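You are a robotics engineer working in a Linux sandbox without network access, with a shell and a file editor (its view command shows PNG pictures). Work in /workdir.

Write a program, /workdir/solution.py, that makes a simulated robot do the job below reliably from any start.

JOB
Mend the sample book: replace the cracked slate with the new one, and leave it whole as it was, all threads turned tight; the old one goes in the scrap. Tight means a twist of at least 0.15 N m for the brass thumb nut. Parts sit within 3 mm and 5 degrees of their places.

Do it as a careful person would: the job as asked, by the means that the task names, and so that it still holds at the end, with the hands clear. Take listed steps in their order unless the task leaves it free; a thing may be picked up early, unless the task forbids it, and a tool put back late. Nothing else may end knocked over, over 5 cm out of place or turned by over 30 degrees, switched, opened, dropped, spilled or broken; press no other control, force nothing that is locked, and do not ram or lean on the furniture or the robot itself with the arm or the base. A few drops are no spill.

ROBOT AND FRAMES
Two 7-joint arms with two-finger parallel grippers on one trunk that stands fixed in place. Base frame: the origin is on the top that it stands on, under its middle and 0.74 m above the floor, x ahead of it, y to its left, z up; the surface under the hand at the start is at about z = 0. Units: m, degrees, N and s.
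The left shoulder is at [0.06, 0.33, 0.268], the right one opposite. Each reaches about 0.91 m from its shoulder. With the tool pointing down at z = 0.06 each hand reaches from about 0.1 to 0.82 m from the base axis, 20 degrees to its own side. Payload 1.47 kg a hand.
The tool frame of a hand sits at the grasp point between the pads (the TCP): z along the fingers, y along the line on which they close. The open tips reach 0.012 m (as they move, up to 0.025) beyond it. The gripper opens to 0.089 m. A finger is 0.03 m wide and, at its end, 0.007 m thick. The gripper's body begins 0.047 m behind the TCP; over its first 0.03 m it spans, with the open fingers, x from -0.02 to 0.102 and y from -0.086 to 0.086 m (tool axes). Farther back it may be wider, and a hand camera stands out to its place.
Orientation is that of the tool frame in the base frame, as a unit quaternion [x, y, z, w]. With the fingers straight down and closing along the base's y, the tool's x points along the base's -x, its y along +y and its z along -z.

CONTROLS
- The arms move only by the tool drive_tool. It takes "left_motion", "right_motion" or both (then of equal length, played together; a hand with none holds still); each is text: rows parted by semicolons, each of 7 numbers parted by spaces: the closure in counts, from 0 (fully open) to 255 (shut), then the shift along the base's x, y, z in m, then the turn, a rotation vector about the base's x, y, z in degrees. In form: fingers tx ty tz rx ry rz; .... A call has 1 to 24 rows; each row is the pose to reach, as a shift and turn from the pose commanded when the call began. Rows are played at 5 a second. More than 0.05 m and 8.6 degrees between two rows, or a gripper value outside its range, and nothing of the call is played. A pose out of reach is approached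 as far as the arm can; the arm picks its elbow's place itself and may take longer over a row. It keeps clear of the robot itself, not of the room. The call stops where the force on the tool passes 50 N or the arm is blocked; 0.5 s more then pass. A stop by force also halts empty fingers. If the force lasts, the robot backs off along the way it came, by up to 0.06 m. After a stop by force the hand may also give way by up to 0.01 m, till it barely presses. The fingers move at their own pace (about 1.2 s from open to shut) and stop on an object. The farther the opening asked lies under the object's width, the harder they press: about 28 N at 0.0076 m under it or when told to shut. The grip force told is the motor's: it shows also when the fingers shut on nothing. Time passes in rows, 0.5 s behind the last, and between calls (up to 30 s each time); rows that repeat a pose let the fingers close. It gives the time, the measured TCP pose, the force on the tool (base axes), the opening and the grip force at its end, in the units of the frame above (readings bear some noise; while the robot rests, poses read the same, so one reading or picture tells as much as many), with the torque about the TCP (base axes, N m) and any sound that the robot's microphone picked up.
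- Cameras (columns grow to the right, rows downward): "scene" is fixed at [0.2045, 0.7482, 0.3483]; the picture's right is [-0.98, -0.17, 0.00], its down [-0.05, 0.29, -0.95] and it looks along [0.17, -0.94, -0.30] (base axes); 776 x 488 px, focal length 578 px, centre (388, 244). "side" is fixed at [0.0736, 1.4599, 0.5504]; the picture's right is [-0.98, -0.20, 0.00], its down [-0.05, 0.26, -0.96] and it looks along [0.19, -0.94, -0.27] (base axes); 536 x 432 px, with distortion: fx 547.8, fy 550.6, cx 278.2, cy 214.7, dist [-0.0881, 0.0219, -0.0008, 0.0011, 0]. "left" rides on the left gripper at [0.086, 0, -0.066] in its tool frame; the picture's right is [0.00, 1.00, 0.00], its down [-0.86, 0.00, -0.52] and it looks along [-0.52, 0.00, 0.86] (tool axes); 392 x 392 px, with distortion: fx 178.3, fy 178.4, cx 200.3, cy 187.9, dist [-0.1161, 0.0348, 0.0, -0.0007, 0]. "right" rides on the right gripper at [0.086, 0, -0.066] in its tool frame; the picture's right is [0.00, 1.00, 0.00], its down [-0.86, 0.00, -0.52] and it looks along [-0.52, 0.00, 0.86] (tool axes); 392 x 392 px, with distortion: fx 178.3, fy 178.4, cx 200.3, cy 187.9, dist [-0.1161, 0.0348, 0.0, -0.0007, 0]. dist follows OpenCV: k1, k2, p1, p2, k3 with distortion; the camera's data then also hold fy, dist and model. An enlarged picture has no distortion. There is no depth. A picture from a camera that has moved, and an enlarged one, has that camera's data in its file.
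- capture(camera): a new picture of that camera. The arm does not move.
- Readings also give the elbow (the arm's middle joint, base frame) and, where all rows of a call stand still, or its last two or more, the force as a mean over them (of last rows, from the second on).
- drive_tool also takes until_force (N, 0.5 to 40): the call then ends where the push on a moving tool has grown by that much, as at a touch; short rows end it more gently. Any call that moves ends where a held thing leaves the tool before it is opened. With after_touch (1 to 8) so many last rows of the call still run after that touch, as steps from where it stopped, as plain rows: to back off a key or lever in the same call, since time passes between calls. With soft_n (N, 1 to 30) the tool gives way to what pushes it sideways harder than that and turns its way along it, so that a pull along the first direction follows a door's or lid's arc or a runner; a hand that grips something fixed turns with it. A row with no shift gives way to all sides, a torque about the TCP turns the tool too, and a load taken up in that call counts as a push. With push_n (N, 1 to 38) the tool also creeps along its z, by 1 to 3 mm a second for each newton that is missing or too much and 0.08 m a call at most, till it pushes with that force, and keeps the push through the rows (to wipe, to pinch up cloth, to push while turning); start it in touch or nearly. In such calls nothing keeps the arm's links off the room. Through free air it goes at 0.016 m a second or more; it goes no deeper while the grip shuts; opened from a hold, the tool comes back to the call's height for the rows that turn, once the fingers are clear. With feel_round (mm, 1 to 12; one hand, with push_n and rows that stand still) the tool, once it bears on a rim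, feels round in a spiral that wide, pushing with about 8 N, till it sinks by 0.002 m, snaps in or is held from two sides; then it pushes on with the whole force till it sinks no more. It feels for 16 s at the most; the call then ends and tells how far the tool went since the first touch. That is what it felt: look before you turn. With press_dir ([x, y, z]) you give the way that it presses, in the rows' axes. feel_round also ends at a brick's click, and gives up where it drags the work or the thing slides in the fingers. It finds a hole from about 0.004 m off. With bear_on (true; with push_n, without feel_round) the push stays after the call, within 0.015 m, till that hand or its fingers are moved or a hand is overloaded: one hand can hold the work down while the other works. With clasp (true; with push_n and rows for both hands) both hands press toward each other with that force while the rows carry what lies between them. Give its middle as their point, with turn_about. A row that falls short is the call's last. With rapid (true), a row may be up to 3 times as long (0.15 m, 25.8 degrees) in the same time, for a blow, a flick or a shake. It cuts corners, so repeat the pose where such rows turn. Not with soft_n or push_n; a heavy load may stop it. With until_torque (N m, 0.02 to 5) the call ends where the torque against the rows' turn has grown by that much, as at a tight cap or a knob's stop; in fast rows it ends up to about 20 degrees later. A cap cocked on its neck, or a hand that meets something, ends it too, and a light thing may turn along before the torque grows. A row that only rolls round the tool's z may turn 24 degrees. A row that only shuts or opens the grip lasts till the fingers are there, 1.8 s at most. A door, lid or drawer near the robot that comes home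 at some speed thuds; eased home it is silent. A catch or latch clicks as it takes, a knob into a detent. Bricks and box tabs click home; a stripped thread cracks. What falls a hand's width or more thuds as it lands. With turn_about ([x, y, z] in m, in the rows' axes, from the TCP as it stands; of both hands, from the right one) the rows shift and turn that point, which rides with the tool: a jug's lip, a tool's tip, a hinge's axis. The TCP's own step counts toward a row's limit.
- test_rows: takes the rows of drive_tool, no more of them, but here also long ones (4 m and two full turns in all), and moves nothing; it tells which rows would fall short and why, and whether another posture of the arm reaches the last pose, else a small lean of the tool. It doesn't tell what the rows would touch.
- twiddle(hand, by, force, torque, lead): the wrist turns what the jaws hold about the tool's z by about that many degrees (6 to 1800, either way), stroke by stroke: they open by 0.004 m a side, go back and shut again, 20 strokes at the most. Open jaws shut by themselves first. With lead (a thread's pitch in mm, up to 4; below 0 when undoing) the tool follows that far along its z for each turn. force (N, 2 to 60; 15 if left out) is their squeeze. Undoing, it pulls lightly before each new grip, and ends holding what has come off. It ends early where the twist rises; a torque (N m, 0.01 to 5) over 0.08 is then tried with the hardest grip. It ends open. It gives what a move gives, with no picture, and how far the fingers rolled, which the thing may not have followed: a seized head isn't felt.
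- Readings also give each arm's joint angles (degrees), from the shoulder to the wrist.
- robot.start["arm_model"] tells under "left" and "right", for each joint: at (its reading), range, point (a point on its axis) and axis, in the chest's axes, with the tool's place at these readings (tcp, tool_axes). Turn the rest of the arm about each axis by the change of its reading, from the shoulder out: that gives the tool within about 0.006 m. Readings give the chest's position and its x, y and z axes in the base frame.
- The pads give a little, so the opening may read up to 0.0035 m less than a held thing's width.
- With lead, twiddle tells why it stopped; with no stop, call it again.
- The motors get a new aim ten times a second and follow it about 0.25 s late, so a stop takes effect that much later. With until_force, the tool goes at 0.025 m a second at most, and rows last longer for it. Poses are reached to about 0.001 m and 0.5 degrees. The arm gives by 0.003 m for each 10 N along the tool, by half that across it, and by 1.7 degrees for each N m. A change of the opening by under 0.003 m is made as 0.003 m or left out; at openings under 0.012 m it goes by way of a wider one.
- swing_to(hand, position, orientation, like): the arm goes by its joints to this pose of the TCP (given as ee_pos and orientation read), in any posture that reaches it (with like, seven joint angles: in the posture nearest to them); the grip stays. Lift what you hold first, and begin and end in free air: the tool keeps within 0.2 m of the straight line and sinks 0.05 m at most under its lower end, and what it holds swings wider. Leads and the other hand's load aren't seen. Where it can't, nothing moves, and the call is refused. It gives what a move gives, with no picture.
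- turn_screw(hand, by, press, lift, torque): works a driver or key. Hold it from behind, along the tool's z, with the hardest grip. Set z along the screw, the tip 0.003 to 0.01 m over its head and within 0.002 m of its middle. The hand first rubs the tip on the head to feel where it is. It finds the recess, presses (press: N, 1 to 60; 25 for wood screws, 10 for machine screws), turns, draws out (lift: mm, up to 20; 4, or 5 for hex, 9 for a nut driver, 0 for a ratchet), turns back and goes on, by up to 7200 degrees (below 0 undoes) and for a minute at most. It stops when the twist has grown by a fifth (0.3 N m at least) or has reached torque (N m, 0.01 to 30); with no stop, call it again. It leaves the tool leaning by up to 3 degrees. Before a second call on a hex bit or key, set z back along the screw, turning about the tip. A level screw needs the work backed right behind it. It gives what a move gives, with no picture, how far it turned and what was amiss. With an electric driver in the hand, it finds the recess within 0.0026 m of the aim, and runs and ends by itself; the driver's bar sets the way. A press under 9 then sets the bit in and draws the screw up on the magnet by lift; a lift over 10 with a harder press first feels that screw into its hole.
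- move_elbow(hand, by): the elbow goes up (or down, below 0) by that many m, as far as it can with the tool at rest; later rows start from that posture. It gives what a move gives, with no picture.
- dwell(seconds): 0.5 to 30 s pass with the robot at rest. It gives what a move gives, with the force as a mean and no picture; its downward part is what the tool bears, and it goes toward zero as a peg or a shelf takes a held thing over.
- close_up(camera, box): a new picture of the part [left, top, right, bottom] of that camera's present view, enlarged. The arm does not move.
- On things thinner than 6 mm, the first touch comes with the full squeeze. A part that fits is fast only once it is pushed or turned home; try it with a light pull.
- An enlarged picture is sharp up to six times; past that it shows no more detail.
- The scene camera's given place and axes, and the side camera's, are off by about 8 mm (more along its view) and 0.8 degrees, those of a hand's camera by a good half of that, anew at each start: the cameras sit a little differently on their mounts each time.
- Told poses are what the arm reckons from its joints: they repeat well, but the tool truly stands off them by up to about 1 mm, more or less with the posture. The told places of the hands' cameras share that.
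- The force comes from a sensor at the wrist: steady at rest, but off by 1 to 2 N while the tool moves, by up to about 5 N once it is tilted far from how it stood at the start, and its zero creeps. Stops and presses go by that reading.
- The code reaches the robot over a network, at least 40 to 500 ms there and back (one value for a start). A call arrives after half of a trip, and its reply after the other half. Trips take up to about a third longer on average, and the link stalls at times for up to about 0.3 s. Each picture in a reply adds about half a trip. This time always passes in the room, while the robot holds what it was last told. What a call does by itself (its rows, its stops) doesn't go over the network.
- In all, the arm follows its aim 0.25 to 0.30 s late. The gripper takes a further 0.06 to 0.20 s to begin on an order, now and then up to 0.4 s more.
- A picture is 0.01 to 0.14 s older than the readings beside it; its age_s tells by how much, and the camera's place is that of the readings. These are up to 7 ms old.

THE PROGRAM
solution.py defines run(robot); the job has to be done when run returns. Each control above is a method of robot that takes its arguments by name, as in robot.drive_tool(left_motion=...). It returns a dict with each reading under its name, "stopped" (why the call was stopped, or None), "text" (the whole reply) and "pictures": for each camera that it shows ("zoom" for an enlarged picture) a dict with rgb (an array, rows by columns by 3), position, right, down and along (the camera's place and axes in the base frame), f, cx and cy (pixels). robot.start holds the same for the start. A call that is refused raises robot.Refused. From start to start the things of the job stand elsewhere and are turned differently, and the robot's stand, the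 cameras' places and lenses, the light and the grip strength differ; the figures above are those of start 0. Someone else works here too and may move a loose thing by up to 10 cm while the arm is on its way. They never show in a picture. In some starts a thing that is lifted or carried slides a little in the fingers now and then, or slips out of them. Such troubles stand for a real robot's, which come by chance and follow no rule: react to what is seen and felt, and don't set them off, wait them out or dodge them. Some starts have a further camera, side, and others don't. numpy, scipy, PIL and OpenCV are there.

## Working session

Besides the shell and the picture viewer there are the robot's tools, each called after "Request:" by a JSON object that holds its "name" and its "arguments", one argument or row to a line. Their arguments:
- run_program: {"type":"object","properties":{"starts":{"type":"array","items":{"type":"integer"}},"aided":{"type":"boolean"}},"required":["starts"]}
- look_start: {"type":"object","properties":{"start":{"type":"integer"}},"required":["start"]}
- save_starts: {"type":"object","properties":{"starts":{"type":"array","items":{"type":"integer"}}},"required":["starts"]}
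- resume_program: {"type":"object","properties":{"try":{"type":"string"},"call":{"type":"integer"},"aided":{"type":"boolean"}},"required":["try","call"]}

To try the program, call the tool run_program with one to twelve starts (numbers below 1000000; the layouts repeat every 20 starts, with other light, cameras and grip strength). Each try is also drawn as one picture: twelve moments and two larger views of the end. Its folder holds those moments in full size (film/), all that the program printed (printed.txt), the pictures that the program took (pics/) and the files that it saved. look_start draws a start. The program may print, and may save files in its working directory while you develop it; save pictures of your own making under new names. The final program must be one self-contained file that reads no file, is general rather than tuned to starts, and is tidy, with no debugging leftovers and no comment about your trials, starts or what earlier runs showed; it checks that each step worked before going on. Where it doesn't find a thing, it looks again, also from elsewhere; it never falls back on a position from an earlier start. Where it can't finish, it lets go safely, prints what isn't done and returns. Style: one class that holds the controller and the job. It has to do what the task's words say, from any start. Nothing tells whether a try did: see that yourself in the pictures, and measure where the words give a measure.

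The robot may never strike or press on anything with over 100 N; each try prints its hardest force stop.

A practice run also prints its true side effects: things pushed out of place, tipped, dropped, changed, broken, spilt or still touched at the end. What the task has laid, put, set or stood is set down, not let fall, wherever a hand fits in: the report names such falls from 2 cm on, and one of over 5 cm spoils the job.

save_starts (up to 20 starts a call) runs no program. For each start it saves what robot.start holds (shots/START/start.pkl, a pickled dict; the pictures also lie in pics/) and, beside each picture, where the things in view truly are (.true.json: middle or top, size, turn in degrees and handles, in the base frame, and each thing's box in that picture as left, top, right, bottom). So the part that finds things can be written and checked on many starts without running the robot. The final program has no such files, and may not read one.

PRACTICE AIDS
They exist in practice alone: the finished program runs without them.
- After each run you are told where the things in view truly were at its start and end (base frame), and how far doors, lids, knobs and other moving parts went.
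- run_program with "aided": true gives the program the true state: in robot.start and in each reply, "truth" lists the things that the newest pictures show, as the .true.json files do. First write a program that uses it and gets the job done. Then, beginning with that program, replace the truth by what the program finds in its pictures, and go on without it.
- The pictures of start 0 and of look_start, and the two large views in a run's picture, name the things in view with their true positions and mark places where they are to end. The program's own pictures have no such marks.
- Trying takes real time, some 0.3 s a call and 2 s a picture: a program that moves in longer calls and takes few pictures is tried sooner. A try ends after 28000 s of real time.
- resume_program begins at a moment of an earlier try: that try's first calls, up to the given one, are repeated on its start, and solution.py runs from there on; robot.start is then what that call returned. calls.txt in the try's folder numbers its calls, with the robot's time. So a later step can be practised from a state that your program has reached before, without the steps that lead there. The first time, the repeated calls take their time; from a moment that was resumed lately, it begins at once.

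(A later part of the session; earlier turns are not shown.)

View /workdir/runs/059_start3026/film.png

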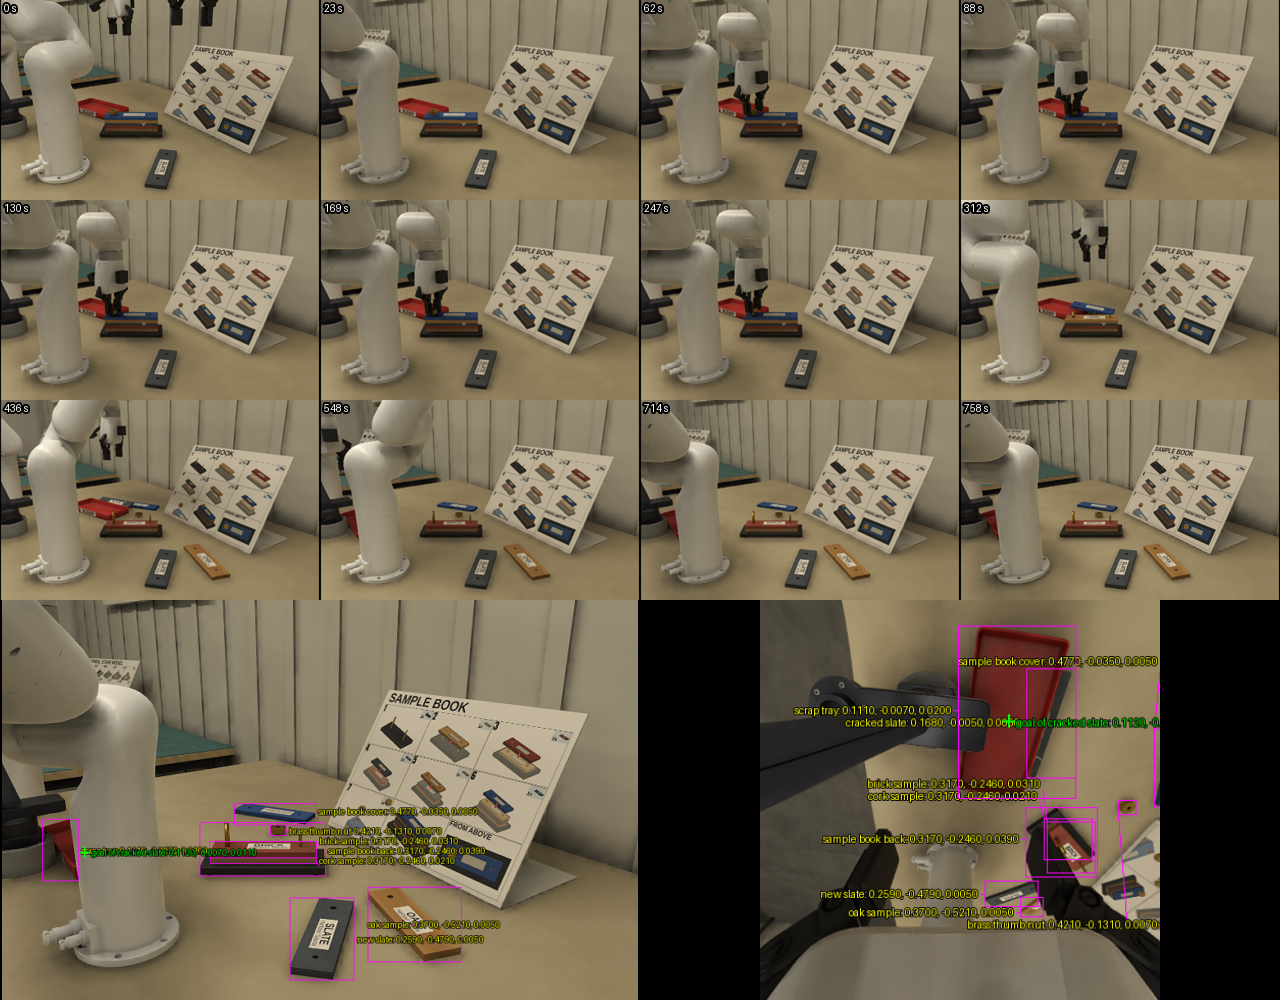

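```bash
cd /workdir; sed -n 296,400p runs/059_start3026/log.txt | cut -c1-220
```

```text
   NOTE scrap tray (324.8 17.4 26.0 y106.52 t0.00,0.00) moved 9.2 
   GRIP cracked slate None
   DRAG cracked slate (411.2 45.1 17.3 y-67.93 t0.06,16.93)
209 442s travel<drag_free (428.4 51.0 152.0 y-39.26 t-0.22,0.08) F [0.2, -0.1, 0.2] M [0.01, 0.02, 0.02] w88.7 q [6, 22, 44, 109, -18, 56, 98] 
210 444s travel<drag_free (431.9 53.2 140.2 y-67.98 t-0.13,0.22) F [0.0, 0.0, 0.5] M [0.0, -0.01, 0.02] w88.7 q [11, 22, 38, 109, -16, 55, 125] 
211 447s set_opening<drag_free (431.9 53.1 140.0 y-67.83 t-0.13,0.22) F [0.0, 0.0, 0.5] M [-0.02, -0.01, 0.02] w0.0 q [11, 22, 38, 109, -16, 55, 125] 
212 450s drag_free<drag_free (431.8 53.3 65.7 y-67.83 t-0.13,0.22) F [-0.1, 0.0, 0.2] M [0.01, -0.01, 0.02] w0.0 q [14, 30, 35, 112, -23, 46, 129] 
213 454s drag_free<drag_free (431.5 53.3 43.5 y-67.83 t-0.13,0.22) F [0.0, 0.0, 1.5] M [-0.01, -0.01, 0.02] w0.0 q [15, 32, 33, 112, -25, 43, 130] {'stopped': "stopped in row 12 (right hand): the force on the tool change
214 456s drag_free<drag_free (431.8 53.7 43.3 y-67.98 t-0.03,0.16) F [-1.8, -1.8, 6.5] M [-0.16, 0.0, -0.01] w0.0 q [15, 32, 33, 112, -25, 43, 131] 
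215 462s drag_free<drag_free (388.1 41.6 40.1 y-67.82 t0.06,0.10) F [1.0, 0.5, 3.2] M [-0.08, 0.0, 0.03] w0.0 q [15, 26, 34, 122, -24, 38, 133] 
216 463s rise<drag_free (387.6 41.9 138.2 y-67.82 t-0.16,-0.03) F [0.2, 0.1, 0.3] M [0.0, 0.02, 0.02] w0.0 q [10, 14, 40, 119, -12, 51, 125] 
217 465s set_opening<drag_free (387.8 41.9 138.7 y-67.83 t-0.10,0.06) F [0.1, 0.1, 0.5] M [0.0, 0.0, 0.02] w66.0 q [10, 14, 40, 119, -11, 51, 125] 
218 471s travel<locate (371.3 34.6 138.7 y84.49 t-0.25,-0.07) F [0.2, 0.2, 0.5] M [-0.03, 0.03, 0.02] w66.0 q [-14, 20, 68, 122, -24, 53, -18] 
219 473s travel<locate (368.0 33.5 138.8 y111.76 t-0.13,-0.19) F [0.2, 0.1, 0.4] M [-0.01, 0.02, 0.02] w66.0 q [-18, 24, 73, 122, -28, 54, -42] 
220 PIC confirm<locate res [0.3, 0.0, -1.2]
   fit 51 cracked slate None guess (367.7 33.5 10.0 y-67.93 t-0.00,0.00) 
   fit 52 cracked slate None guess (399.7 37.5 10.0 y-72.00 t0.00,0.00) 
   fit 53 cracked slate None guess (399.7 37.5 10.0 y108.00 t0.00,0.00) 
221 475s set_opening<search (368.0 33.5 138.7 y111.76 t-0.13,-0.19) F [0.0, -0.1, 0.5] M [0.0, -0.01, 0.02] w88.7 q [-18, 24, 73, 122, -28, 54, -42] 
222 478s travel<examine (367.9 33.3 218.8 y49.69 t-0.11,-0.30) F [0.0, 0.3, 0.4] M [-0.04, -0.01, 0.02] w88.7 q [-21, 6, 72, 116, -6, 62, 5] 
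223 PIC examine<search res [0.2, -0.2, -1.2]
   fit 54 cracked slate None guess (367.7 33.5 10.0 y-67.93 t-0.00,0.00) 
   fit 55 cracked slate (396.3 42.4 15.0 y-76.43 t0.80,0.55) guess (394.7 42.5 10.0 y-72.00 t0.00,0.00) 
224 PIC confirm<examine res [0.2, -0.2, -1.2]
   fit 56 cracked slate None guess (396.3 42.4 15.0 y-76.43 t0.80,0.55) 
   fit 57 cracked slate None guess (396.3 40.4 15.0 y-72.00 t0.00,0.00) 
   fit 58 cracked slate None guess (396.3 40.4 15.0 y108.00 t0.00,0.00) 
225 483s travel<examine (367.9 33.1 218.4 y-25.18 t0.06,-0.25) F [0.1, 0.0, 0.6] M [-0.01, 0.0, 0.02] w88.7 q [-12, 4, 63, 117, -4, 62, 78] 
226 PIC examine<search res [0.2, -0.4, -1.6]
   fit 59 cracked slate None guess (367.7 33.5 10.0 y-67.93 t-0.00,0.00) 
   fit 60 cracked slate (395.2 41.9 13.3 y-71.46 t-1.31,-0.41) guess (394.7 42.5 10.0 y-72.00 t0.00,0.00) 
227 PIC confirm<examine res [0.2, -0.4, -1.6]
   fit 61 cracked slate None guess (395.2 41.9 13.3 y-71.46 t-1.31,-0.41) 
   fit 62 cracked slate None guess (395.2 43.9 13.3 y-72.00 t0.00,0.00) 
   fit 63 cracked slate None guess (395.2 43.9 13.3 y108.00 t0.00,0.00) 
228 490s travel<examine (368.2 33.1 218.5 y124.46 t-0.05,-0.10) F [0.3, 0.0, 0.5] M [-0.01, 0.04, 0.02] w88.7 q [-30, 16, 85, 116, -17, 64, -62] 
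229 491s travel<examine (368.0 33.2 218.4 y124.46 t-0.05,-0.10) F [0.1, 0.1, 0.4] M [-0.02, 0.0, 0.02] w88.7 q [-30, 16, 85, 116, -17, 64, -62] 
230 PIC examine<search res [0.3, -0.3, -1.6]
   fit 64 cracked slate None guess (367.7 33.5 10.0 y-67.93 t-0.00,0.00) 
   fit 65 cracked slate (396.0 41.9 16.1 y-72.70 t0.29,1.31) guess (397.7 42.5 10.0 y-72.00 t0.00,0.00) 
231 PIC confirm<examine res [0.3, -0.3, -1.6]
   fit 66 cracked slate (395.9 41.8 16.3 y-72.73 t0.75,3.49) guess (396.0 41.9 16.1 y-72.70 t0.29,1.31) 
   NOTE cracked slate (395.9 41.8 16.3 y-72.73 t0.75,3.49) moved 29.4 
   GRIP cracked slate (0, '(-0.0 0.0 14.5 y180.00 t0.00,0.00)', 0.066)
   GRIP cracked slate (0, '(-0.0 0.0 14.5 y180.00 t0.00,0.00)', 0.066)
232 494s travel<lower_open_hand (395.5 41.4 138.5 y107.31 t-0.90,3.22) F [-0.2, 0.1, 0.2] M [-0.01, -0.04, 0.02] w88.7 q [-11, 22, 64, 119, -29, 52, -38] 
233 496s set_opening<lower_open_hand (395.2 41.7 138.5 y107.31 t-0.90,3.22) F [-0.0, 0.0, 0.3] M [0.0, 0.0, 0.02] w66.0 q [-11, 22, 64, 119, -29, 52, -38] 
234 497s lower_open_hand<pick (392.8 41.3 53.6 y107.31 t-0.90,3.22) F [0.0, 0.2, 0.3] M [-0.03, 0.0, 0.01] w66.0 q [-1, 31, 52, 122, -41, 43, -30] 
235 499s lower_open_hand<pick (394.8 41.6 29.5 y107.31 t-0.90,3.22) F [0.0, 0.2, 0.5] M [-0.03, -0.01, 0.02] w66.0 q [2, 34, 48, 121, -44, 41, -28] 
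236 505s set_opening<close_on (394.6 41.6 29.7 y107.32 t-0.72,3.09) F [0.0, 0.2, 0.9] M [0.21, 0.11, 0.02] w54.1 q [1, 34, 49, 121, -44, 41, -28] 
237 506s pick<step (394.2 40.8 30.2 y107.32 t-0.81,3.16) F [0.1, 0.1, -2.8] M [0.06, 0.02, 0.02] w54.1 q [1, 34, 49, 121, -44, 41, -28] 
238 510s lift<lift (395.2 41.2 114.0 y107.31 t-0.86,3.47) F [0.1, 0.2, -3.2] M [0.0, -0.1, 0.01] w53.6 q [-8, 25, 60, 120, -32, 49, -36] 
239 513s travel<locate_past_load (211.8 -41.8 112.8 y106.51 t-0.05,0.32) F [0.2, 0.0, -3.4] M [0.04, -0.1, 0.01] w53.6 q [-64, 28, 125, 154, -32, 48, -20] 
240 PIC locate_past_load<scrap_plate res [-0.3, 0.3, -2.2]
   fit 67 scrap tray None guess (324.8 17.4 26.0 y106.52 t0.00,0.00) 
   SPOT cracked slate (180.0 -10.0 10.0 y-90.05 t-0.00,0.00)
241 515s travel<carry_over (179.4 -9.9 112.7 y89.68 t-0.16,-0.49) F [0.2, 0.1, -3.3] M [-0.01, -0.11, 0.02] w53.6 q [-59, 22, 127, 151, -24, 45, -2] 
242 PIC inspect_load<inspect_load res [-0.1, 0.1, -2.3]
   fit 68 cracked slate None guess (179.8 -10.0 99.3 y-90.37 t0.20,-0.09) 
   fit 69 cracked slate None guess (179.8 -20.2 99.3 y-90.37 t0.20,-0.09) 
   fit 70 cracked slate None guess (179.9 0.2 99.2 y-90.37 t0.20,-0.09) 
   fit 71 cracked slate None guess (179.7 -30.4 99.3 y-90.37 t0.20,-0.09) 
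   fit 72 cracked slate None guess (180.0 10.4 99.2 y-90.37 t0.20,-0.09) 
   fit 73 cracked slate None guess (179.7 -40.6 99.4 y-90.37 t0.20,-0.09) 
   fit 74 cracked slate None guess (180.0 20.6 99.2 y-90.37 t0.20,-0.09) 
   fit 75 cracked slate None guess (179.6 -50.8 99.4 y-90.37 t0.20,-0.09) 
   fit 76 cracked slate None guess (180.1 30.8 99.2 y-90.37 t0.20,-0.09) 
   fit 77 cracked slate None guess (179.6 -61.0 99.4 y-90.37 t0.20,-0.09) 
   fit 78 cracked slate None guess (180.1 41.0 99.1 y-90.37 t0.20,-0.09) 
   fit 79 cracked slate None guess (179.5 -71.2 99.4 y-90.37 t0.20,-0.09) 
   fit 80 cracked slate None guess (180.2 51.2 99.1 y-90.37 t0.20,-0.09) 
   fit 81 cracked slate None guess (179.4 -81.4 99.5 y-90.37 t0.20,-0.09) 
   fit 82 cracked slate None guess (180.3 61.4 99.1 y-90.37 t0.20,-0.09) 
   in hand False (-0.0 -0.6 -13.4 y179.95 t0.04,0.40)
243 518s lay_down<lay_down (179.7 -9.8 66.4 y89.60 t-0.16,-0.49) F [0.7, 0.3, -2.5] M [0.01, -0.01, -0.02] w53.6 q [-54, 11, 121, 154, -17, 33, -8] 
244 519s lay_down<lay_down (179.6 -10.0 61.2 y89.60 t-0.33,-0.48) F [0.2, 0.3, -2.6] M [0.01, 0.0, -0.02] w53.6 q [-52, 10, 120, 154, -15, 32, -9] 
245 522s lay_down<lay_down (179.7 -8.5 47.8 y89.68 t-0.00,-0.49) F [1.4, -0.8, 5.8] M [-0.05, -0.04, -0.02] w5.3 q [-48, 5, 116, 155, -8, 28, -14] {'stopped': "stopped in row 12 (right hand): the force on the tool change
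   RECOVER None
246 525s set_opening<recover (180.0 -8.0 48.6 y89.84 t-0.16,-0.49) F [0.0, -0.2, 1.5] M [-0.02, 0.0, 0.02] w44.0 q [-48, 5, 116, 154, -9, 28, -14] 
247 526s rise<recover (180.3 -10.4 138.3 y89.51 t-0.00,-0.32) F [-0.2, 0.2, 0.1] M [-0.02, -0.04, 0.02] w44.0 q [-61, 26, 130, 149, -25, 51, 0] 
248 528s travel<locate (179.7 -9.0 138.4 y89.35 t-0.08,-0.40) F [0.2, 0.1, 0.2] M [-0.01, 0.03, 0.02] w44.0 q [-60, 26, 130, 149, -25, 51, 0] 
249 PIC confirm<locate res [-0.4, -0.5, -1.6]
   fit 83 cracked slate None guess (180.1 -8.5 10.0 y-90.37 t-0.00,0.00) 
   fit 84 cracked slate None guess (170.1 -6.5 10.0 y-92.00 t0.00,0.00) 
   fit 85 cracked slate None guess (170.1 -6.5 10.0 y88.00 t0.00,0.00) 
250 530s set_opening<search (180.2 -8.7 138.4 y89.35 t-0.41,-0.08) F [0.3, -0.0, 0.3] M [0.02, 0.03, 0.02] w88.7 q [-60, 25, 130, 149, -25, 51, 0] 
251 532s travel<examine (180.2 -8.8 218.6 y69.64 t-0.22,-0.29) F [0.3, -0.1, 0.2] M [0.01, 0.03, 0.02] w88.7 q [-66, 32, 140, 141, -21, 66, 18] 
252 PIC examine<search res [0.1, -0.3, -1.4]
   fit 86 cracked slate None guess (180.1 -8.5 10.0 y-90.37 t-0.00,0.00) 
   fit 87 cracked slate None guess (171.1 -5.5 10.0 y-92.00 t0.00,0.00) 
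   fit 88 cracked slate None guess (171.1 -5.5 10.0 y88.00 t0.00,0.00) 
253 536s travel<examine (180.6 -9.0 218.5 y-5.62 t-0.35,-0.21) F [0.3, 0.2, 0.2] M [-0.02, 0.03, 0.02] w88.7 q [-80, 28, 153, 142, -13, 64, 87] 
254 PIC examine<search res [0.5, -0.5, -1.5]
   fit 89 cracked slate (180.4 -5.9 10.4 y-90.26 t-0.11,-1.85) guess (180.1 -8.5 10.0 y-90.37 t-0.00,0.00) 
   fit 90 cracked slate None guess (171.1 -5.5 10.0 y-92.00 t0.00,0.00) 
   fit 91 cracked slate None guess (171.1 -5.5 10.0 y88.00 t0.00,0.00) 
255 543s travel<examine (180.4 -8.6 218.2 y144.47 t-0.21,-0.29) F [0.2, 0.0, 0.2] M [0.02, 0.01, 0.01] w88.7 q [-50, 41, 129, 140, -32, 72, -46] 
256 544s travel<examine (180.2 -8.7 218.1 y144.36 t-0.21,-0.29) F [0.3, 0.0, 0.4] M [0.01, 0.04, 0.01] w88.7 q [-50, 41, 129, 140, -32, 72, -46] 
257 PIC examine<search res [0.1, -0.2, -1.9]
   fit 92 cracked slate None guess (180.1 -8.5 10.0 y-90.37 t-0.00,0.00) 
   SILHOUETTE cracked slate (-9.4 -8.1 83.0 y7.08 t19.10,-6.95) 21 
   REFINED (-13.7 -5.9 87.3 y-173.99 t-19.92,16.22) 27 inverted False
   NOTE cracked slate (-15.5 -4.5 91.8 y-173.99 t-19.92,16.22) moved 195.7 
   GRIP cracked slate None
   GRIP cracked slate None
```

```bash
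cd /workdir; grep -n "    def " main.py; wc -l main.py
```

```text
63:    def __init__(self, robot):
87:    def thing(name, shape, colour, pose=None):
91:    def frame(position, yaw=0.0):
98:    def nudge(change):
106:    def shifted(pose, x=0.0, y=0.0, z=0.0):
112:    def carry(pose, points):
116:    def wrap(angle):
120:    def yaw(pose):
124:    def tilt(pose):
128:    def turn(start, end):
132:    def gap(one, other, axes=3):
136:    def corners(length, width, z=0.0):
139:    def vertices(self, shape):
146:    def at_height(self, pose, z):
149:    def level(self, pose, z=None):
152:    def upright(self, xy, z, yaw):
156:    def polar(self, xy):
161:    def from_polar(self, distance, azimuth, z, wrist):
166:    def range_left(self, xy, stance):
175:    def leeway(self, xy, yaw, stance):
187:    def reaches(self, tool, stance, spare=0.0):
192:    def call(self, control, **arguments):
198:    def tool(self):
203:    def force(self):
206:    def moment(self):
209:    def width(self):
212:    def play(self, poses, guard=None, **options):
236:    def holds(self, thing):
239:    def check_hold(self):
245:    def line(self, goal, step, turn_step):
256:    def move(self, goal, step=0.02, turn_step=6.0, rest=0, **guard):
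260:    def set_opening(self, opening):
266:    def rise(self, height=HOVER_HEIGHT):
270:    def route(self, start, end):
284:    def travel(self, goal):
297:        def between(share):
310:    def swing(self, hand, goal, like):
317:    def take_stance(self, stance):
319:        def station(stance, z):
337:    def make_ready(self):
348:    def told_pose(picture):
354:    def camera(self, view):
357:    def project(self, view, points, camera=None):
372:    def sample(image, pixels):
377:    def look(self, pose=None, shape=None, margin=0.02):
391:    def read_picture(self, picture):
409:    def finger_reach(opening):
413:    def finger_hulls(self):
423:    def uncovered(self, view, hulls):
430:    def clear_for(self, view, thing):
439:    def likeness(colours, colour, spread):
445:    def bare_table(self, view):
448:    def paper(self, view):
451:    def coloured_like(self, view, thing):
461:    def stencils(self, shape, yaw, cell):
476:    def candidates(self, view, thing, centre, span, height, count=1):
499:    def rectangle(length, width, spacing, spare):
510:    def edges(self, view, shape, pose):
532:    def trace(self, view, thing, pose, reach):
558:    def misfit(self, view, marks, pose, bleed, camera=None):
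564:    def solve(misfits, start, slack, scale):
566:        def residuals(values):
571:    def align(self, views, thing, guess, height_slack, tilt_slack):
577:        def misfits(trial):
591:    def fit(self, view, thing, guess, height_slack=0.004, tilt_slack=1.5):
603:    def colour_of(self, view, thing, pose):
610:    def claimed(self, pose, thing):
615:    def measure(self, view, thing, guess, span=0.04):
617:        def starts():
636:    def evidence(self, view, thing):
645:    def silhouette_pose(self, views, thing, place):
663:        def covered(change, row_sums):
668:        def settle(change):
686:    def refine(self, views, plate, rough):
694:    def enclosed(row_sums, pixels):
709:    def map_points():
713:    def on_map(layer, xy):
718:    def clearance(blocked):
721:    def others(self, thing):
724:    def footprint(self, thing, margin=0.0):
729:    def taken(self, but, margin=0.0):
733:    def pegs(self):
739:    def room(self, points, but):
756:    def hand_room(self, tool, opening, but):
767:    def goals(self, thing):
777:    def delivers(self, thing, hold, stance, spare=0.0):
781:    def free_spot(self, thing):
815:    def lookouts(self):
821:    def sightings(self, view, thing, height):
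826:    def survey(self):
848:    def note(self, thing, pose):
860:    def confirm(self, thing, guess):
876:    def review_neighbours(self, thing):
882:    def examine(self, thing, place):
900:    def search(self, thing):
915:    def calibrate(self):
930:        def unpack(values):
933:        def misfits(values):
946:    def locate(self, thing):
962:    def locate_past_load(self, thing, yaw, aside):
966:        def cost(tool):
989:    def inspect_load(self):
1005:    def grips(self, thing):
1039:    def needs_turning(self, thing):
1042:    def clear_grip(self, thing):
1052:    def drag_free(self, thing):
1063:        def freedom(shift):
1067:        def touch_at(turn):
1092:    def lower_open_hand(self, stance, grip, opening, thing):
1103:    def close_on(self, thing):
1108:    def take_up(self, thing):
1115:    def lift(self):
1126:    def pick(self, thing):
1149:    def let_go(self):
1156:    def carry_over(self, pose):
1161:    def lay_down(self, lying):
1176:    def tip_down(self):
1186:    def turning_place(self, start, end, distances, wrists):
1191:        def space(place):
1202:    def turn_over(self):
1208:        def held_at(lean, pitch, radius):
1223:    def righting_pitch(self):
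1232:    def right_nut(self):
1241:    def lay_aside(self):
1258:    def reachable_goal(self):
1264:    def scrap_plate(self):
1273:    def line_up(self, seat, off_centre):
1286:    def grope(self, goal, count, torque):
1297:    def give_way(self, goal, push, torque):
1303:    def feed(self, goal, depth):
1334:    def slide_home(self, goal):
1346:    def thread_plate(self):
1363:    def rolled(self, tool, angle):
1367:    def grasp_nut(self, tightening):
1379:    def pulls_free(self, unloaded):
1387:    def unscrew(self):
1405:    def start_nut(self):
1426:    def draw_up(self, end, unloaded):
1434:    def tighten(self):
1452:    def on_post(self):
1456:    def within_tray(self, thing):
1460:    def is_aside(self, thing):
1467:    def is_scrapped(self, plate):
1472:    def is_in_book(self, plate):
1481:    def recover(self):
1492:    def attempt(self, step, tries=4):
1507:    def bring(self, thing, arrived, put):
1511:        def step():
1524:    def open_book(self):
1526:        def nut_is_off(nut):
1545:    def fasten(self):
1555:    def mend(self):
1571:    def withdraw(self):
1578:    def run(self):
1588 main.py
```

```bash
cd /workdir; sed -n 1,345p main.py
```

```text
"""Mend the sample book: change its cracked slate for the new one.

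The thumb nut is undone, the samples above the cracked slate are laid aside, the cracked slate
goes in the scrap tray, and the book is built up again round the new slate and screwed tight.
The right arm does the work. Things are found with its hand camera; the last millimetres are
felt with its wrist sensor. Lengths are in m, angles in degrees, poses are 4 x 4 matrices in
the base frame. The pose of a thing is that of the middle of its top face.
"""
import itertools
import math
from types import SimpleNamespace

import cv2
import numpy as np
from scipy import ndimage
from scipy.optimize import least_squares, minimize
from scipy.spatial.transform import Rotation

# The parts. A plate's x axis points from its hole for the post to its hole for the pin.
SIZE = {'plate': (0.17, 0.05, 0.01), 'nut': (0.0294, 0.0294, 0.014), 'tray': (0.23, 0.115, 0.026)}
BACK_SIZE = (0.2, 0.08, 0.016)
NUT_RINGS = ((0.0147, 0.0), (0.0147, -0.01), (0.008, -0.014))
LABEL_SIZE, LABEL_CENTRE = (0.07, 0.024), (0.008, 0.0, 0.0007)
POST_X, POST_WIDTH, POST_TOP, POST_SHOULDER = -0.06, 0.008, 0.078, 0.063
PIN_X, PIN_WIDTH, PIN_TOP = 0.06, 0.004, 0.0648
COVER_TOP, NUT_TOP = 0.066, 0.08
TRAY_FLOOR, TRAY_WALL = 0.004, 0.005
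THREAD_PITCH, THREAD_LENGTH = 0.00125, 0.008
SNUG_TORQUE, TIGHT_TORQUE = 0.15, 0.25
ASKEW, ON_RIM = 15.0, 45.0

# Colours as ln(red / green), ln(blue / green) and ln(green), less those of the table.
BLUE = np.array([-0.37, 0.63, -0.55])
SLATE = np.array([-0.105, 0.24, -0.55])
RED = np.array([1.0, 0.12, -0.9])
BRASS = np.array([0.16, -0.61, -0.1])
BRASS_ON_BLUE = np.array([-0.2, -0.02, -1.1])
PAPER = np.array([-0.05, 0.16, 0.15])

# The hand.
FINGERS_DOWN = np.diag([1.0, -1.0, -1.0, 1.0])
FULL_OPENING = 0.0888
GRIP_HEIGHT = {'plate': 0.0145, 'nut': 0.0135}
OPENING = {'plate': 0.066, 'nut': 0.044}
CARRY_HEIGHT, HOVER_HEIGHT, SWING_HEIGHT = 0.115, 0.14, 0.33
END_GRIP, RIM_GRIP, PAD_MIDDLE = 0.06, 0.011, 0.019
SIDE_STIFFNESS, TWIST_STIFFNESS = 6700.0, 0.6

# The arm's stances: the wrist plain (0) or, for work near the shoulder, flipped to either side.
REACH = {0: (0.222, 0.68), 1: (0.14, 0.46), -1: (0.14, 0.46)}
WRIST_RANGE = {0: (-135.0, 135.0), 1: (0.0, 115.0), -1: (-115.0, 0.0)}
STROKE = {0: (-75.0, 75.0), 1: (5.0, 88.0), -1: (-88.0, -5.0)}
CAMERA_OFFSET, CAMERA_KEEP_OUT, TRUNK_KEEP_OUT, LEFT_ARM_KEEP_OUT = 0.086, 0.165, 0.13, 0.188

# The map of the table: its cell, the x and y of its cells, and the room that is kept round the book.
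CELL, BOOK_BERTH = 0.005, 0.04
MAP_X, MAP_Y = np.arange(0.0, 0.75, CELL), np.arange(-0.85, 0.5, CELL)


class BookMender:
    """The controller of the robot and the steps of the job."""

    def __init__(self, robot):
        self.robot = robot
        self.reading = robot.start
        self.shoulder = np.add(robot.start['chest position'], robot.start['arm_model']['right']['point'][0])[:2]
        self.aim, self.closure, self.stance = self.tool(), 0, 0
        self.awkward, self.strained, self.daring = [], False, 0.0
        self.lens = robot.start['pictures']['right']
        self.bracket = np.linalg.inv(self.tool()) @ self.told_pose(self.lens)
        self.mount_error, self.table_colour = np.eye(4), None
        self.held, self.in_hand, self.misses = None, None, 0
        self.free = np.zeros((len(MAP_X), len(MAP_Y)), bool)
        self.tall = ~self.free
        self.top = self.thing('cover', 'plate', BLUE)
        self.new_slate = self.thing('new slate', 'plate', SLATE)
        self.cracked_slate = None
        self.tray = self.thing('scrap tray', 'tray', RED)
        self.nut = self.thing('thumb nut', 'nut', BRASS)
        self.things = [self.top, self.new_slate, self.tray, self.nut]
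        self.to_do = ['the book is not opened', 'the cracked slate is not in the scrap',
                      'the new slate is not in the book', 'the book is not closed', 'the nut is not tight']

    # ------------------------------------------------------------------ geometry

    @staticmethod
    def thing(name, shape, colour, pose=None):
        return SimpleNamespace(name=name, shape=shape, colour=colour, pose=pose, inverted=False)

    @staticmethod
    def frame(position, yaw=0.0):
        pose = np.eye(4)
        pose[:3, :3] = Rotation.from_euler('z', yaw, degrees=True).as_matrix()
        pose[:3, 3] = position
        return pose

    @staticmethod
    def nudge(change):
        """The pose made of a shift and a rotation vector in radians."""
        pose = np.eye(4)
        pose[:3, :3] = Rotation.from_rotvec(change[3:6]).as_matrix()
        pose[:3, 3] = change[:3]
        return pose

    @staticmethod
    def shifted(pose, x=0.0, y=0.0, z=0.0):
        moved = pose.copy()
        moved[:3, 3] += (x, y, z)
        return moved

    @staticmethod
    def carry(pose, points):
        return np.asarray(points, float) @ pose[:3, :3].T + pose[:3, 3]

    @staticmethod
    def wrap(angle):
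        return (angle + 180.0) % 360.0 - 180.0

    @staticmethod
    def yaw(pose):
        return math.degrees(math.atan2(pose[1, 0], pose[0, 0]))

    @staticmethod
    def tilt(pose):
        return math.degrees(math.acos(min(1.0, abs(pose[2, 2]))))

    @staticmethod
    def turn(start, end):
        return Rotation.from_matrix(end[:3, :3] @ start[:3, :3].T).as_rotvec(degrees=True)

    @staticmethod
    def gap(one, other, axes=3):
        return float(np.linalg.norm(one[:axes, 3] - other[:axes, 3]))

    @staticmethod
    def corners(length, width, z=0.0):
        return np.array([(x * length / 2, y * width / 2, z) for x, y in ((1, 1), (-1, 1), (-1, -1), (1, -1))])

    def vertices(self, shape):
        if shape == 'nut':
            return np.array([(radius * math.cos(angle), radius * math.sin(angle), z)
                             for radius, z in NUT_RINGS for angle in np.radians(range(0, 360, 30))])
        length, width, depth = SIZE[shape]
        return np.vstack([self.corners(length, width, z) for z in (0.0, -depth)])

    def at_height(self, pose, z):
        return self.shifted(pose, z=z - pose[2, 3])

    def level(self, pose, z=None):
        return self.frame((pose[0, 3], pose[1, 3], pose[2, 3] if z is None else z), self.yaw(pose))

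    def upright(self, xy, z, yaw):
        """The tool pose with the fingers straight down and the camera's side toward yaw."""
        return self.frame((xy[0], xy[1], z), yaw) @ FINGERS_DOWN

    def polar(self, xy):
        """Distance and azimuth of a point from the shoulder."""
        x, y = np.moveaxis(np.asarray(xy) - self.shoulder, -1, 0)
        return np.hypot(x, y), np.degrees(np.arctan2(y, x))

    def from_polar(self, distance, azimuth, z, wrist):
        """The upright tool pose there, the camera's side turned by wrist from pointing away from the shoulder."""
        way = np.array([math.cos(math.radians(azimuth)), math.sin(math.radians(azimuth))])
        return self.upright(self.shoulder + distance * way, z, azimuth + wrist)

    def range_left(self, xy, stance):
        """How far a point is within the arm's range in a stance, and from the robot's other parts."""
        distance, azimuth = self.polar(xy)
        near, far = REACH[stance]
        far = far - 0.006 * np.maximum(0, -stance * azimuth - 28)
        return np.min([distance - near, far - distance, 0.002 * ((75 if stance else 90) - abs(azimuth)),
                       np.linalg.norm(xy, axis=-1) - TRUNK_KEEP_OUT,
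                       np.linalg.norm(xy - self.shoulder * (1, -1), axis=-1) - LEFT_ARM_KEEP_OUT], axis=0) + self.daring

    def leeway(self, xy, yaw, stance):
        """How far an upright tool is within reach in a stance: below 0 if it is not, 0 where the arm fell short."""
        (least, most), wrist = WRIST_RANGE[stance], self.wrap(yaw - self.polar(xy)[1])
        camera = xy + CAMERA_OFFSET * self.frame((0, 0, 0), yaw)[:2, 0]
        posts = ((self.shoulder, CAMERA_KEEP_OUT), (self.shoulder * (1, -1), CAMERA_KEEP_OUT),
                 (0, TRUNK_KEEP_OUT - 0.03))
        shunned = [np.where(np.linalg.norm(xy - pose[:2, 3], axis=-1) < 0.04, 0.0, 1.0) for then, pose in self.awkward
                   if then == stance and abs(self.wrap(yaw - self.yaw(pose))) < 45]
        limits = [0.002 * (wrist - least), 0.002 * (most - wrist)]
        limits += [np.linalg.norm(camera - centre, axis=-1) - radius for centre, radius in posts]
        return np.min([self.range_left(xy, stance), np.min(limits, axis=0) + self.daring, *shunned], axis=0)

    def reaches(self, tool, stance, spare=0.0):
        return self.leeway(tool[:2, 3], self.yaw(tool), stance) >= spare

    # ------------------------------------------------------------------ motion

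    def call(self, control, **arguments):
        reply = getattr(self.robot, control)(**arguments)
        if 'right_ee_pos' in reply:
            self.reading = reply
        return reply

    def tool(self):
        pose = self.frame(self.reading['right_ee_pos'])
        pose[:3, :3] = Rotation.from_quat(self.reading['right_orientation']).as_matrix()
        return pose

    def force(self):
        return np.array(self.reading.get('right_mean force', self.reading['right_wrist_force']))

    def moment(self):
        return np.array(self.reading['right_moment'])

    def width(self):
        return self.reading['right_grip_width']

    def play(self, poses, guard=None, **options):
        """Drive the tool through the poses, one to a row. True if it met the guard's force or torque."""
        for first in range(0, len(poses), 24):
            chunk = poses[first:first + 24]
            rows = ['%d %.5f %.5f %.5f %.3f %.3f %.3f'
                    % (self.closure, *(pose[:3, 3] - self.aim[:3, 3]), *self.turn(self.aim, pose)) for pose in chunk]
            reply = self.call('drive_tool', right_motion=';'.join(rows), **(guard or {}), **options)
            short = any('out of reach' in key for key in reply)
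            if "on the row's line" in (reply['stopped'] or ''):
                way = chunk[-1][:3, 3] - self.aim[:3, 3]
                self.aim = self.shifted(self.aim, *way * (way @ (self.tool() - self.aim)[:3, 3]) / (way @ way + 1e-12))
            else:
                self.aim = self.tool() if reply['stopped'] or short or options else chunk[-1]
            self.check_hold()
            if short and (self.gap(self.aim, chunk[-1]) > 0.002 or abs(self.turn(self.aim, chunk[-1])).max() > 2):
                self.awkward.append((self.stance, poses[-1]))
                self.strained = True
                raise RuntimeError('the arm fell short of its aim')
            if reply['stopped']:
                if guard is None or 'left the tool' in reply['stopped']:
                    raise RuntimeError('the arm ' + reply['stopped'])
                return True
        return False

    def holds(self, thing):
        return abs(self.width() - SIZE[thing.shape][1]) < 0.006

    def check_hold(self):
        if self.held is not None and not self.holds(self.held):
            lost, self.held = self.held, None
            lost.pose = self.level(self.tool() @ self.in_hand, SIZE[lost.shape][2])
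            raise RuntimeError('the %s left the fingers' % lost.name)

    def line(self, goal, step, turn_step):
        """The poses, no farther apart than these steps, of the straight way to goal."""
        shift, turn = goal[:3, 3] - self.aim[:3, 3], self.turn(self.aim, goal)
        count = max(1, math.ceil(np.linalg.norm(shift) / step), math.ceil(np.linalg.norm(turn) / turn_step))
        poses = []
        for share in np.arange(1, count + 1) / count:
            pose = self.shifted(self.aim, *(share * shift))
            pose[:3, :3] = Rotation.from_rotvec(share * turn, degrees=True).as_matrix() @ self.aim[:3, :3]
            poses.append(pose)
        return poses

    def move(self, goal, step=0.02, turn_step=6.0, rest=0, **guard):
        """Move the tool in a straight line and stay there for some rows. True if it met the guard."""
        return self.play(self.line(goal, step, turn_step) + [goal] * rest, guard or None)

    def set_opening(self, opening):
        closure = int(round(255 * (1 - opening / FULL_OPENING)))
        if closure != self.closure:
            self.closure = closure
            self.play([self.aim])

    def rise(self, height=HOVER_HEIGHT):
        if self.aim[2, 3] < height - 0.002:
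            self.move(self.at_height(self.aim, height), step=0.03)

    def route(self, start, end):
        """A way with one bend at most: clear of the robot and of tall things, and with a load over bare table."""
        bends = np.stack(np.meshgrid(MAP_X[::6], MAP_Y[::6]), -1).reshape(-1, 2)
        bends = np.vstack([(start + end) / 2, bends])
        share = np.linspace(0, 1, 16)[:, None, None]
        cost, toll = 0.0, 1 + 30 * np.maximum(0, 0.13 - self.clearance(self.tall))
        if self.held is not None:
            toll += 40 * np.maximum(0, 0.02 + 0.35 * SIZE[self.held.shape][0] - self.clearance(self.taken(self.held)))
        for fixed in (start, end):
            points = fixed + share * (bends - fixed)
            beyond = np.maximum(0, 0.005 - self.range_left(points, self.stance))
            cost = cost + np.linalg.norm(bends - fixed, axis=1) * (self.on_map(toll, points) + 1000 * beyond).mean(0)
        return np.array([start, bends[np.argmin(cost)], end])

    def travel(self, goal):
        """Rise clear of the work and go over the table to a pose that is clear of it too."""
        self.rise(min(HOVER_HEIGHT, goal[2, 3]))
        start = self.aim
        if self.gap(start, goal) < 0.0015 and np.linalg.norm(self.turn(start, goal)) < 1.0:
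            return
        ends = (start, goal)
        way = self.route(start[:2, 3], goal[:2, 3])
        lengths = np.cumsum([0.0, *np.linalg.norm(np.diff(way, axis=0), axis=1) + 1e-9])
        wrists = [self.wrap(self.yaw(pose) - self.polar(pose[:2, 3])[1]) for pose in ends]
        leans = [Rotation.from_matrix((self.upright((0, 0), 0, self.yaw(pose)).T @ pose)[:3, :3]).as_rotvec()
                 for pose in ends]

        def between(share):
            xy = np.array([np.interp(share * lengths[-1], lengths, way[:, axis]) for axis in (0, 1)])
            z, wrist, lean = ((1 - share) * a + share * b for a, b in ((start[2, 3], goal[2, 3]), wrists, leans))
            return self.from_polar(*self.polar(xy), z, wrist) @ self.nudge(np.r_[0, 0, 0, lean])

        for count in range(2, 200, 2):
            time = np.linspace(0, 1, count + 1)
            poses = [between(share) for share in (time + time ** 2 * (3 - 2 * time)) / 2]
            if all(self.gap(a, b) < 0.04 and np.linalg.norm(self.turn(a, b)) < 8.0
                   for a, b in zip(poses, poses[1:])):
                break
        self.play(poses[1:] + [goal])

    def swing(self, hand, goal, like):
        reply = self.call('swing_to', hand=hand, position=goal[:3, 3].tolist(), like=like,
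                          orientation=Rotation.from_matrix(goal[:3, :3]).as_quat().tolist())
        self.aim = self.tool()
        if reply['stopped']:
            raise RuntimeError('the swing was stopped: ' + reply['stopped'])

    def take_stance(self, stance):
        """Change the wrist's stance, or mend a strained posture, with the hand empty and high over the table."""
        def station(stance, z):
            return self.from_polar(0.2 if stance else 0.3, -20.0, z, 50.0 * stance)

        if stance == self.stance and not self.strained:
            return
        if stance and self.stance:
            self.take_stance(0)
        like = [-20 - 30 * stance, -25, 20 * stance, 130, -168 * stance, -75 if stance else 80, 113 * stance]
        for height in (SWING_HEIGHT, SWING_HEIGHT - 0.05, SWING_HEIGHT + 0.04):
            self.travel(station(self.stance, height))
            try:
                self.swing('right', station(stance, height), like)
            except self.robot.Refused:
                continue
            self.stance, self.strained = stance, False
            return
        raise RuntimeError('the wrist cannot change its stance')

    def make_ready(self):
        """Raise both hands, draw the left one in over its own base, and bring the right one over the table."""
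        lifts = {hand: max(0.0, 0.38 - self.reading[hand + '_ee_pos'][2]) for hand in ('left', 'right')}
        self.call('drive_tool', **{hand + '_motion': ';'.join('0 0 0 %.4f 0 0 0' % z for z in np.linspace(0, lift, 10))
                                   for hand, lift in lifts.items()})
        self.swing('left', self.upright((0.257, 0.365), 0.52, 10.0), [-10, -35, 0, 110, 0, 100, 0])
        self.swing('right', self.lookouts()[0], [30, -35, 0, 110, 0, 100, 30])

    # ------------------------------------------------------------------ pictures
```

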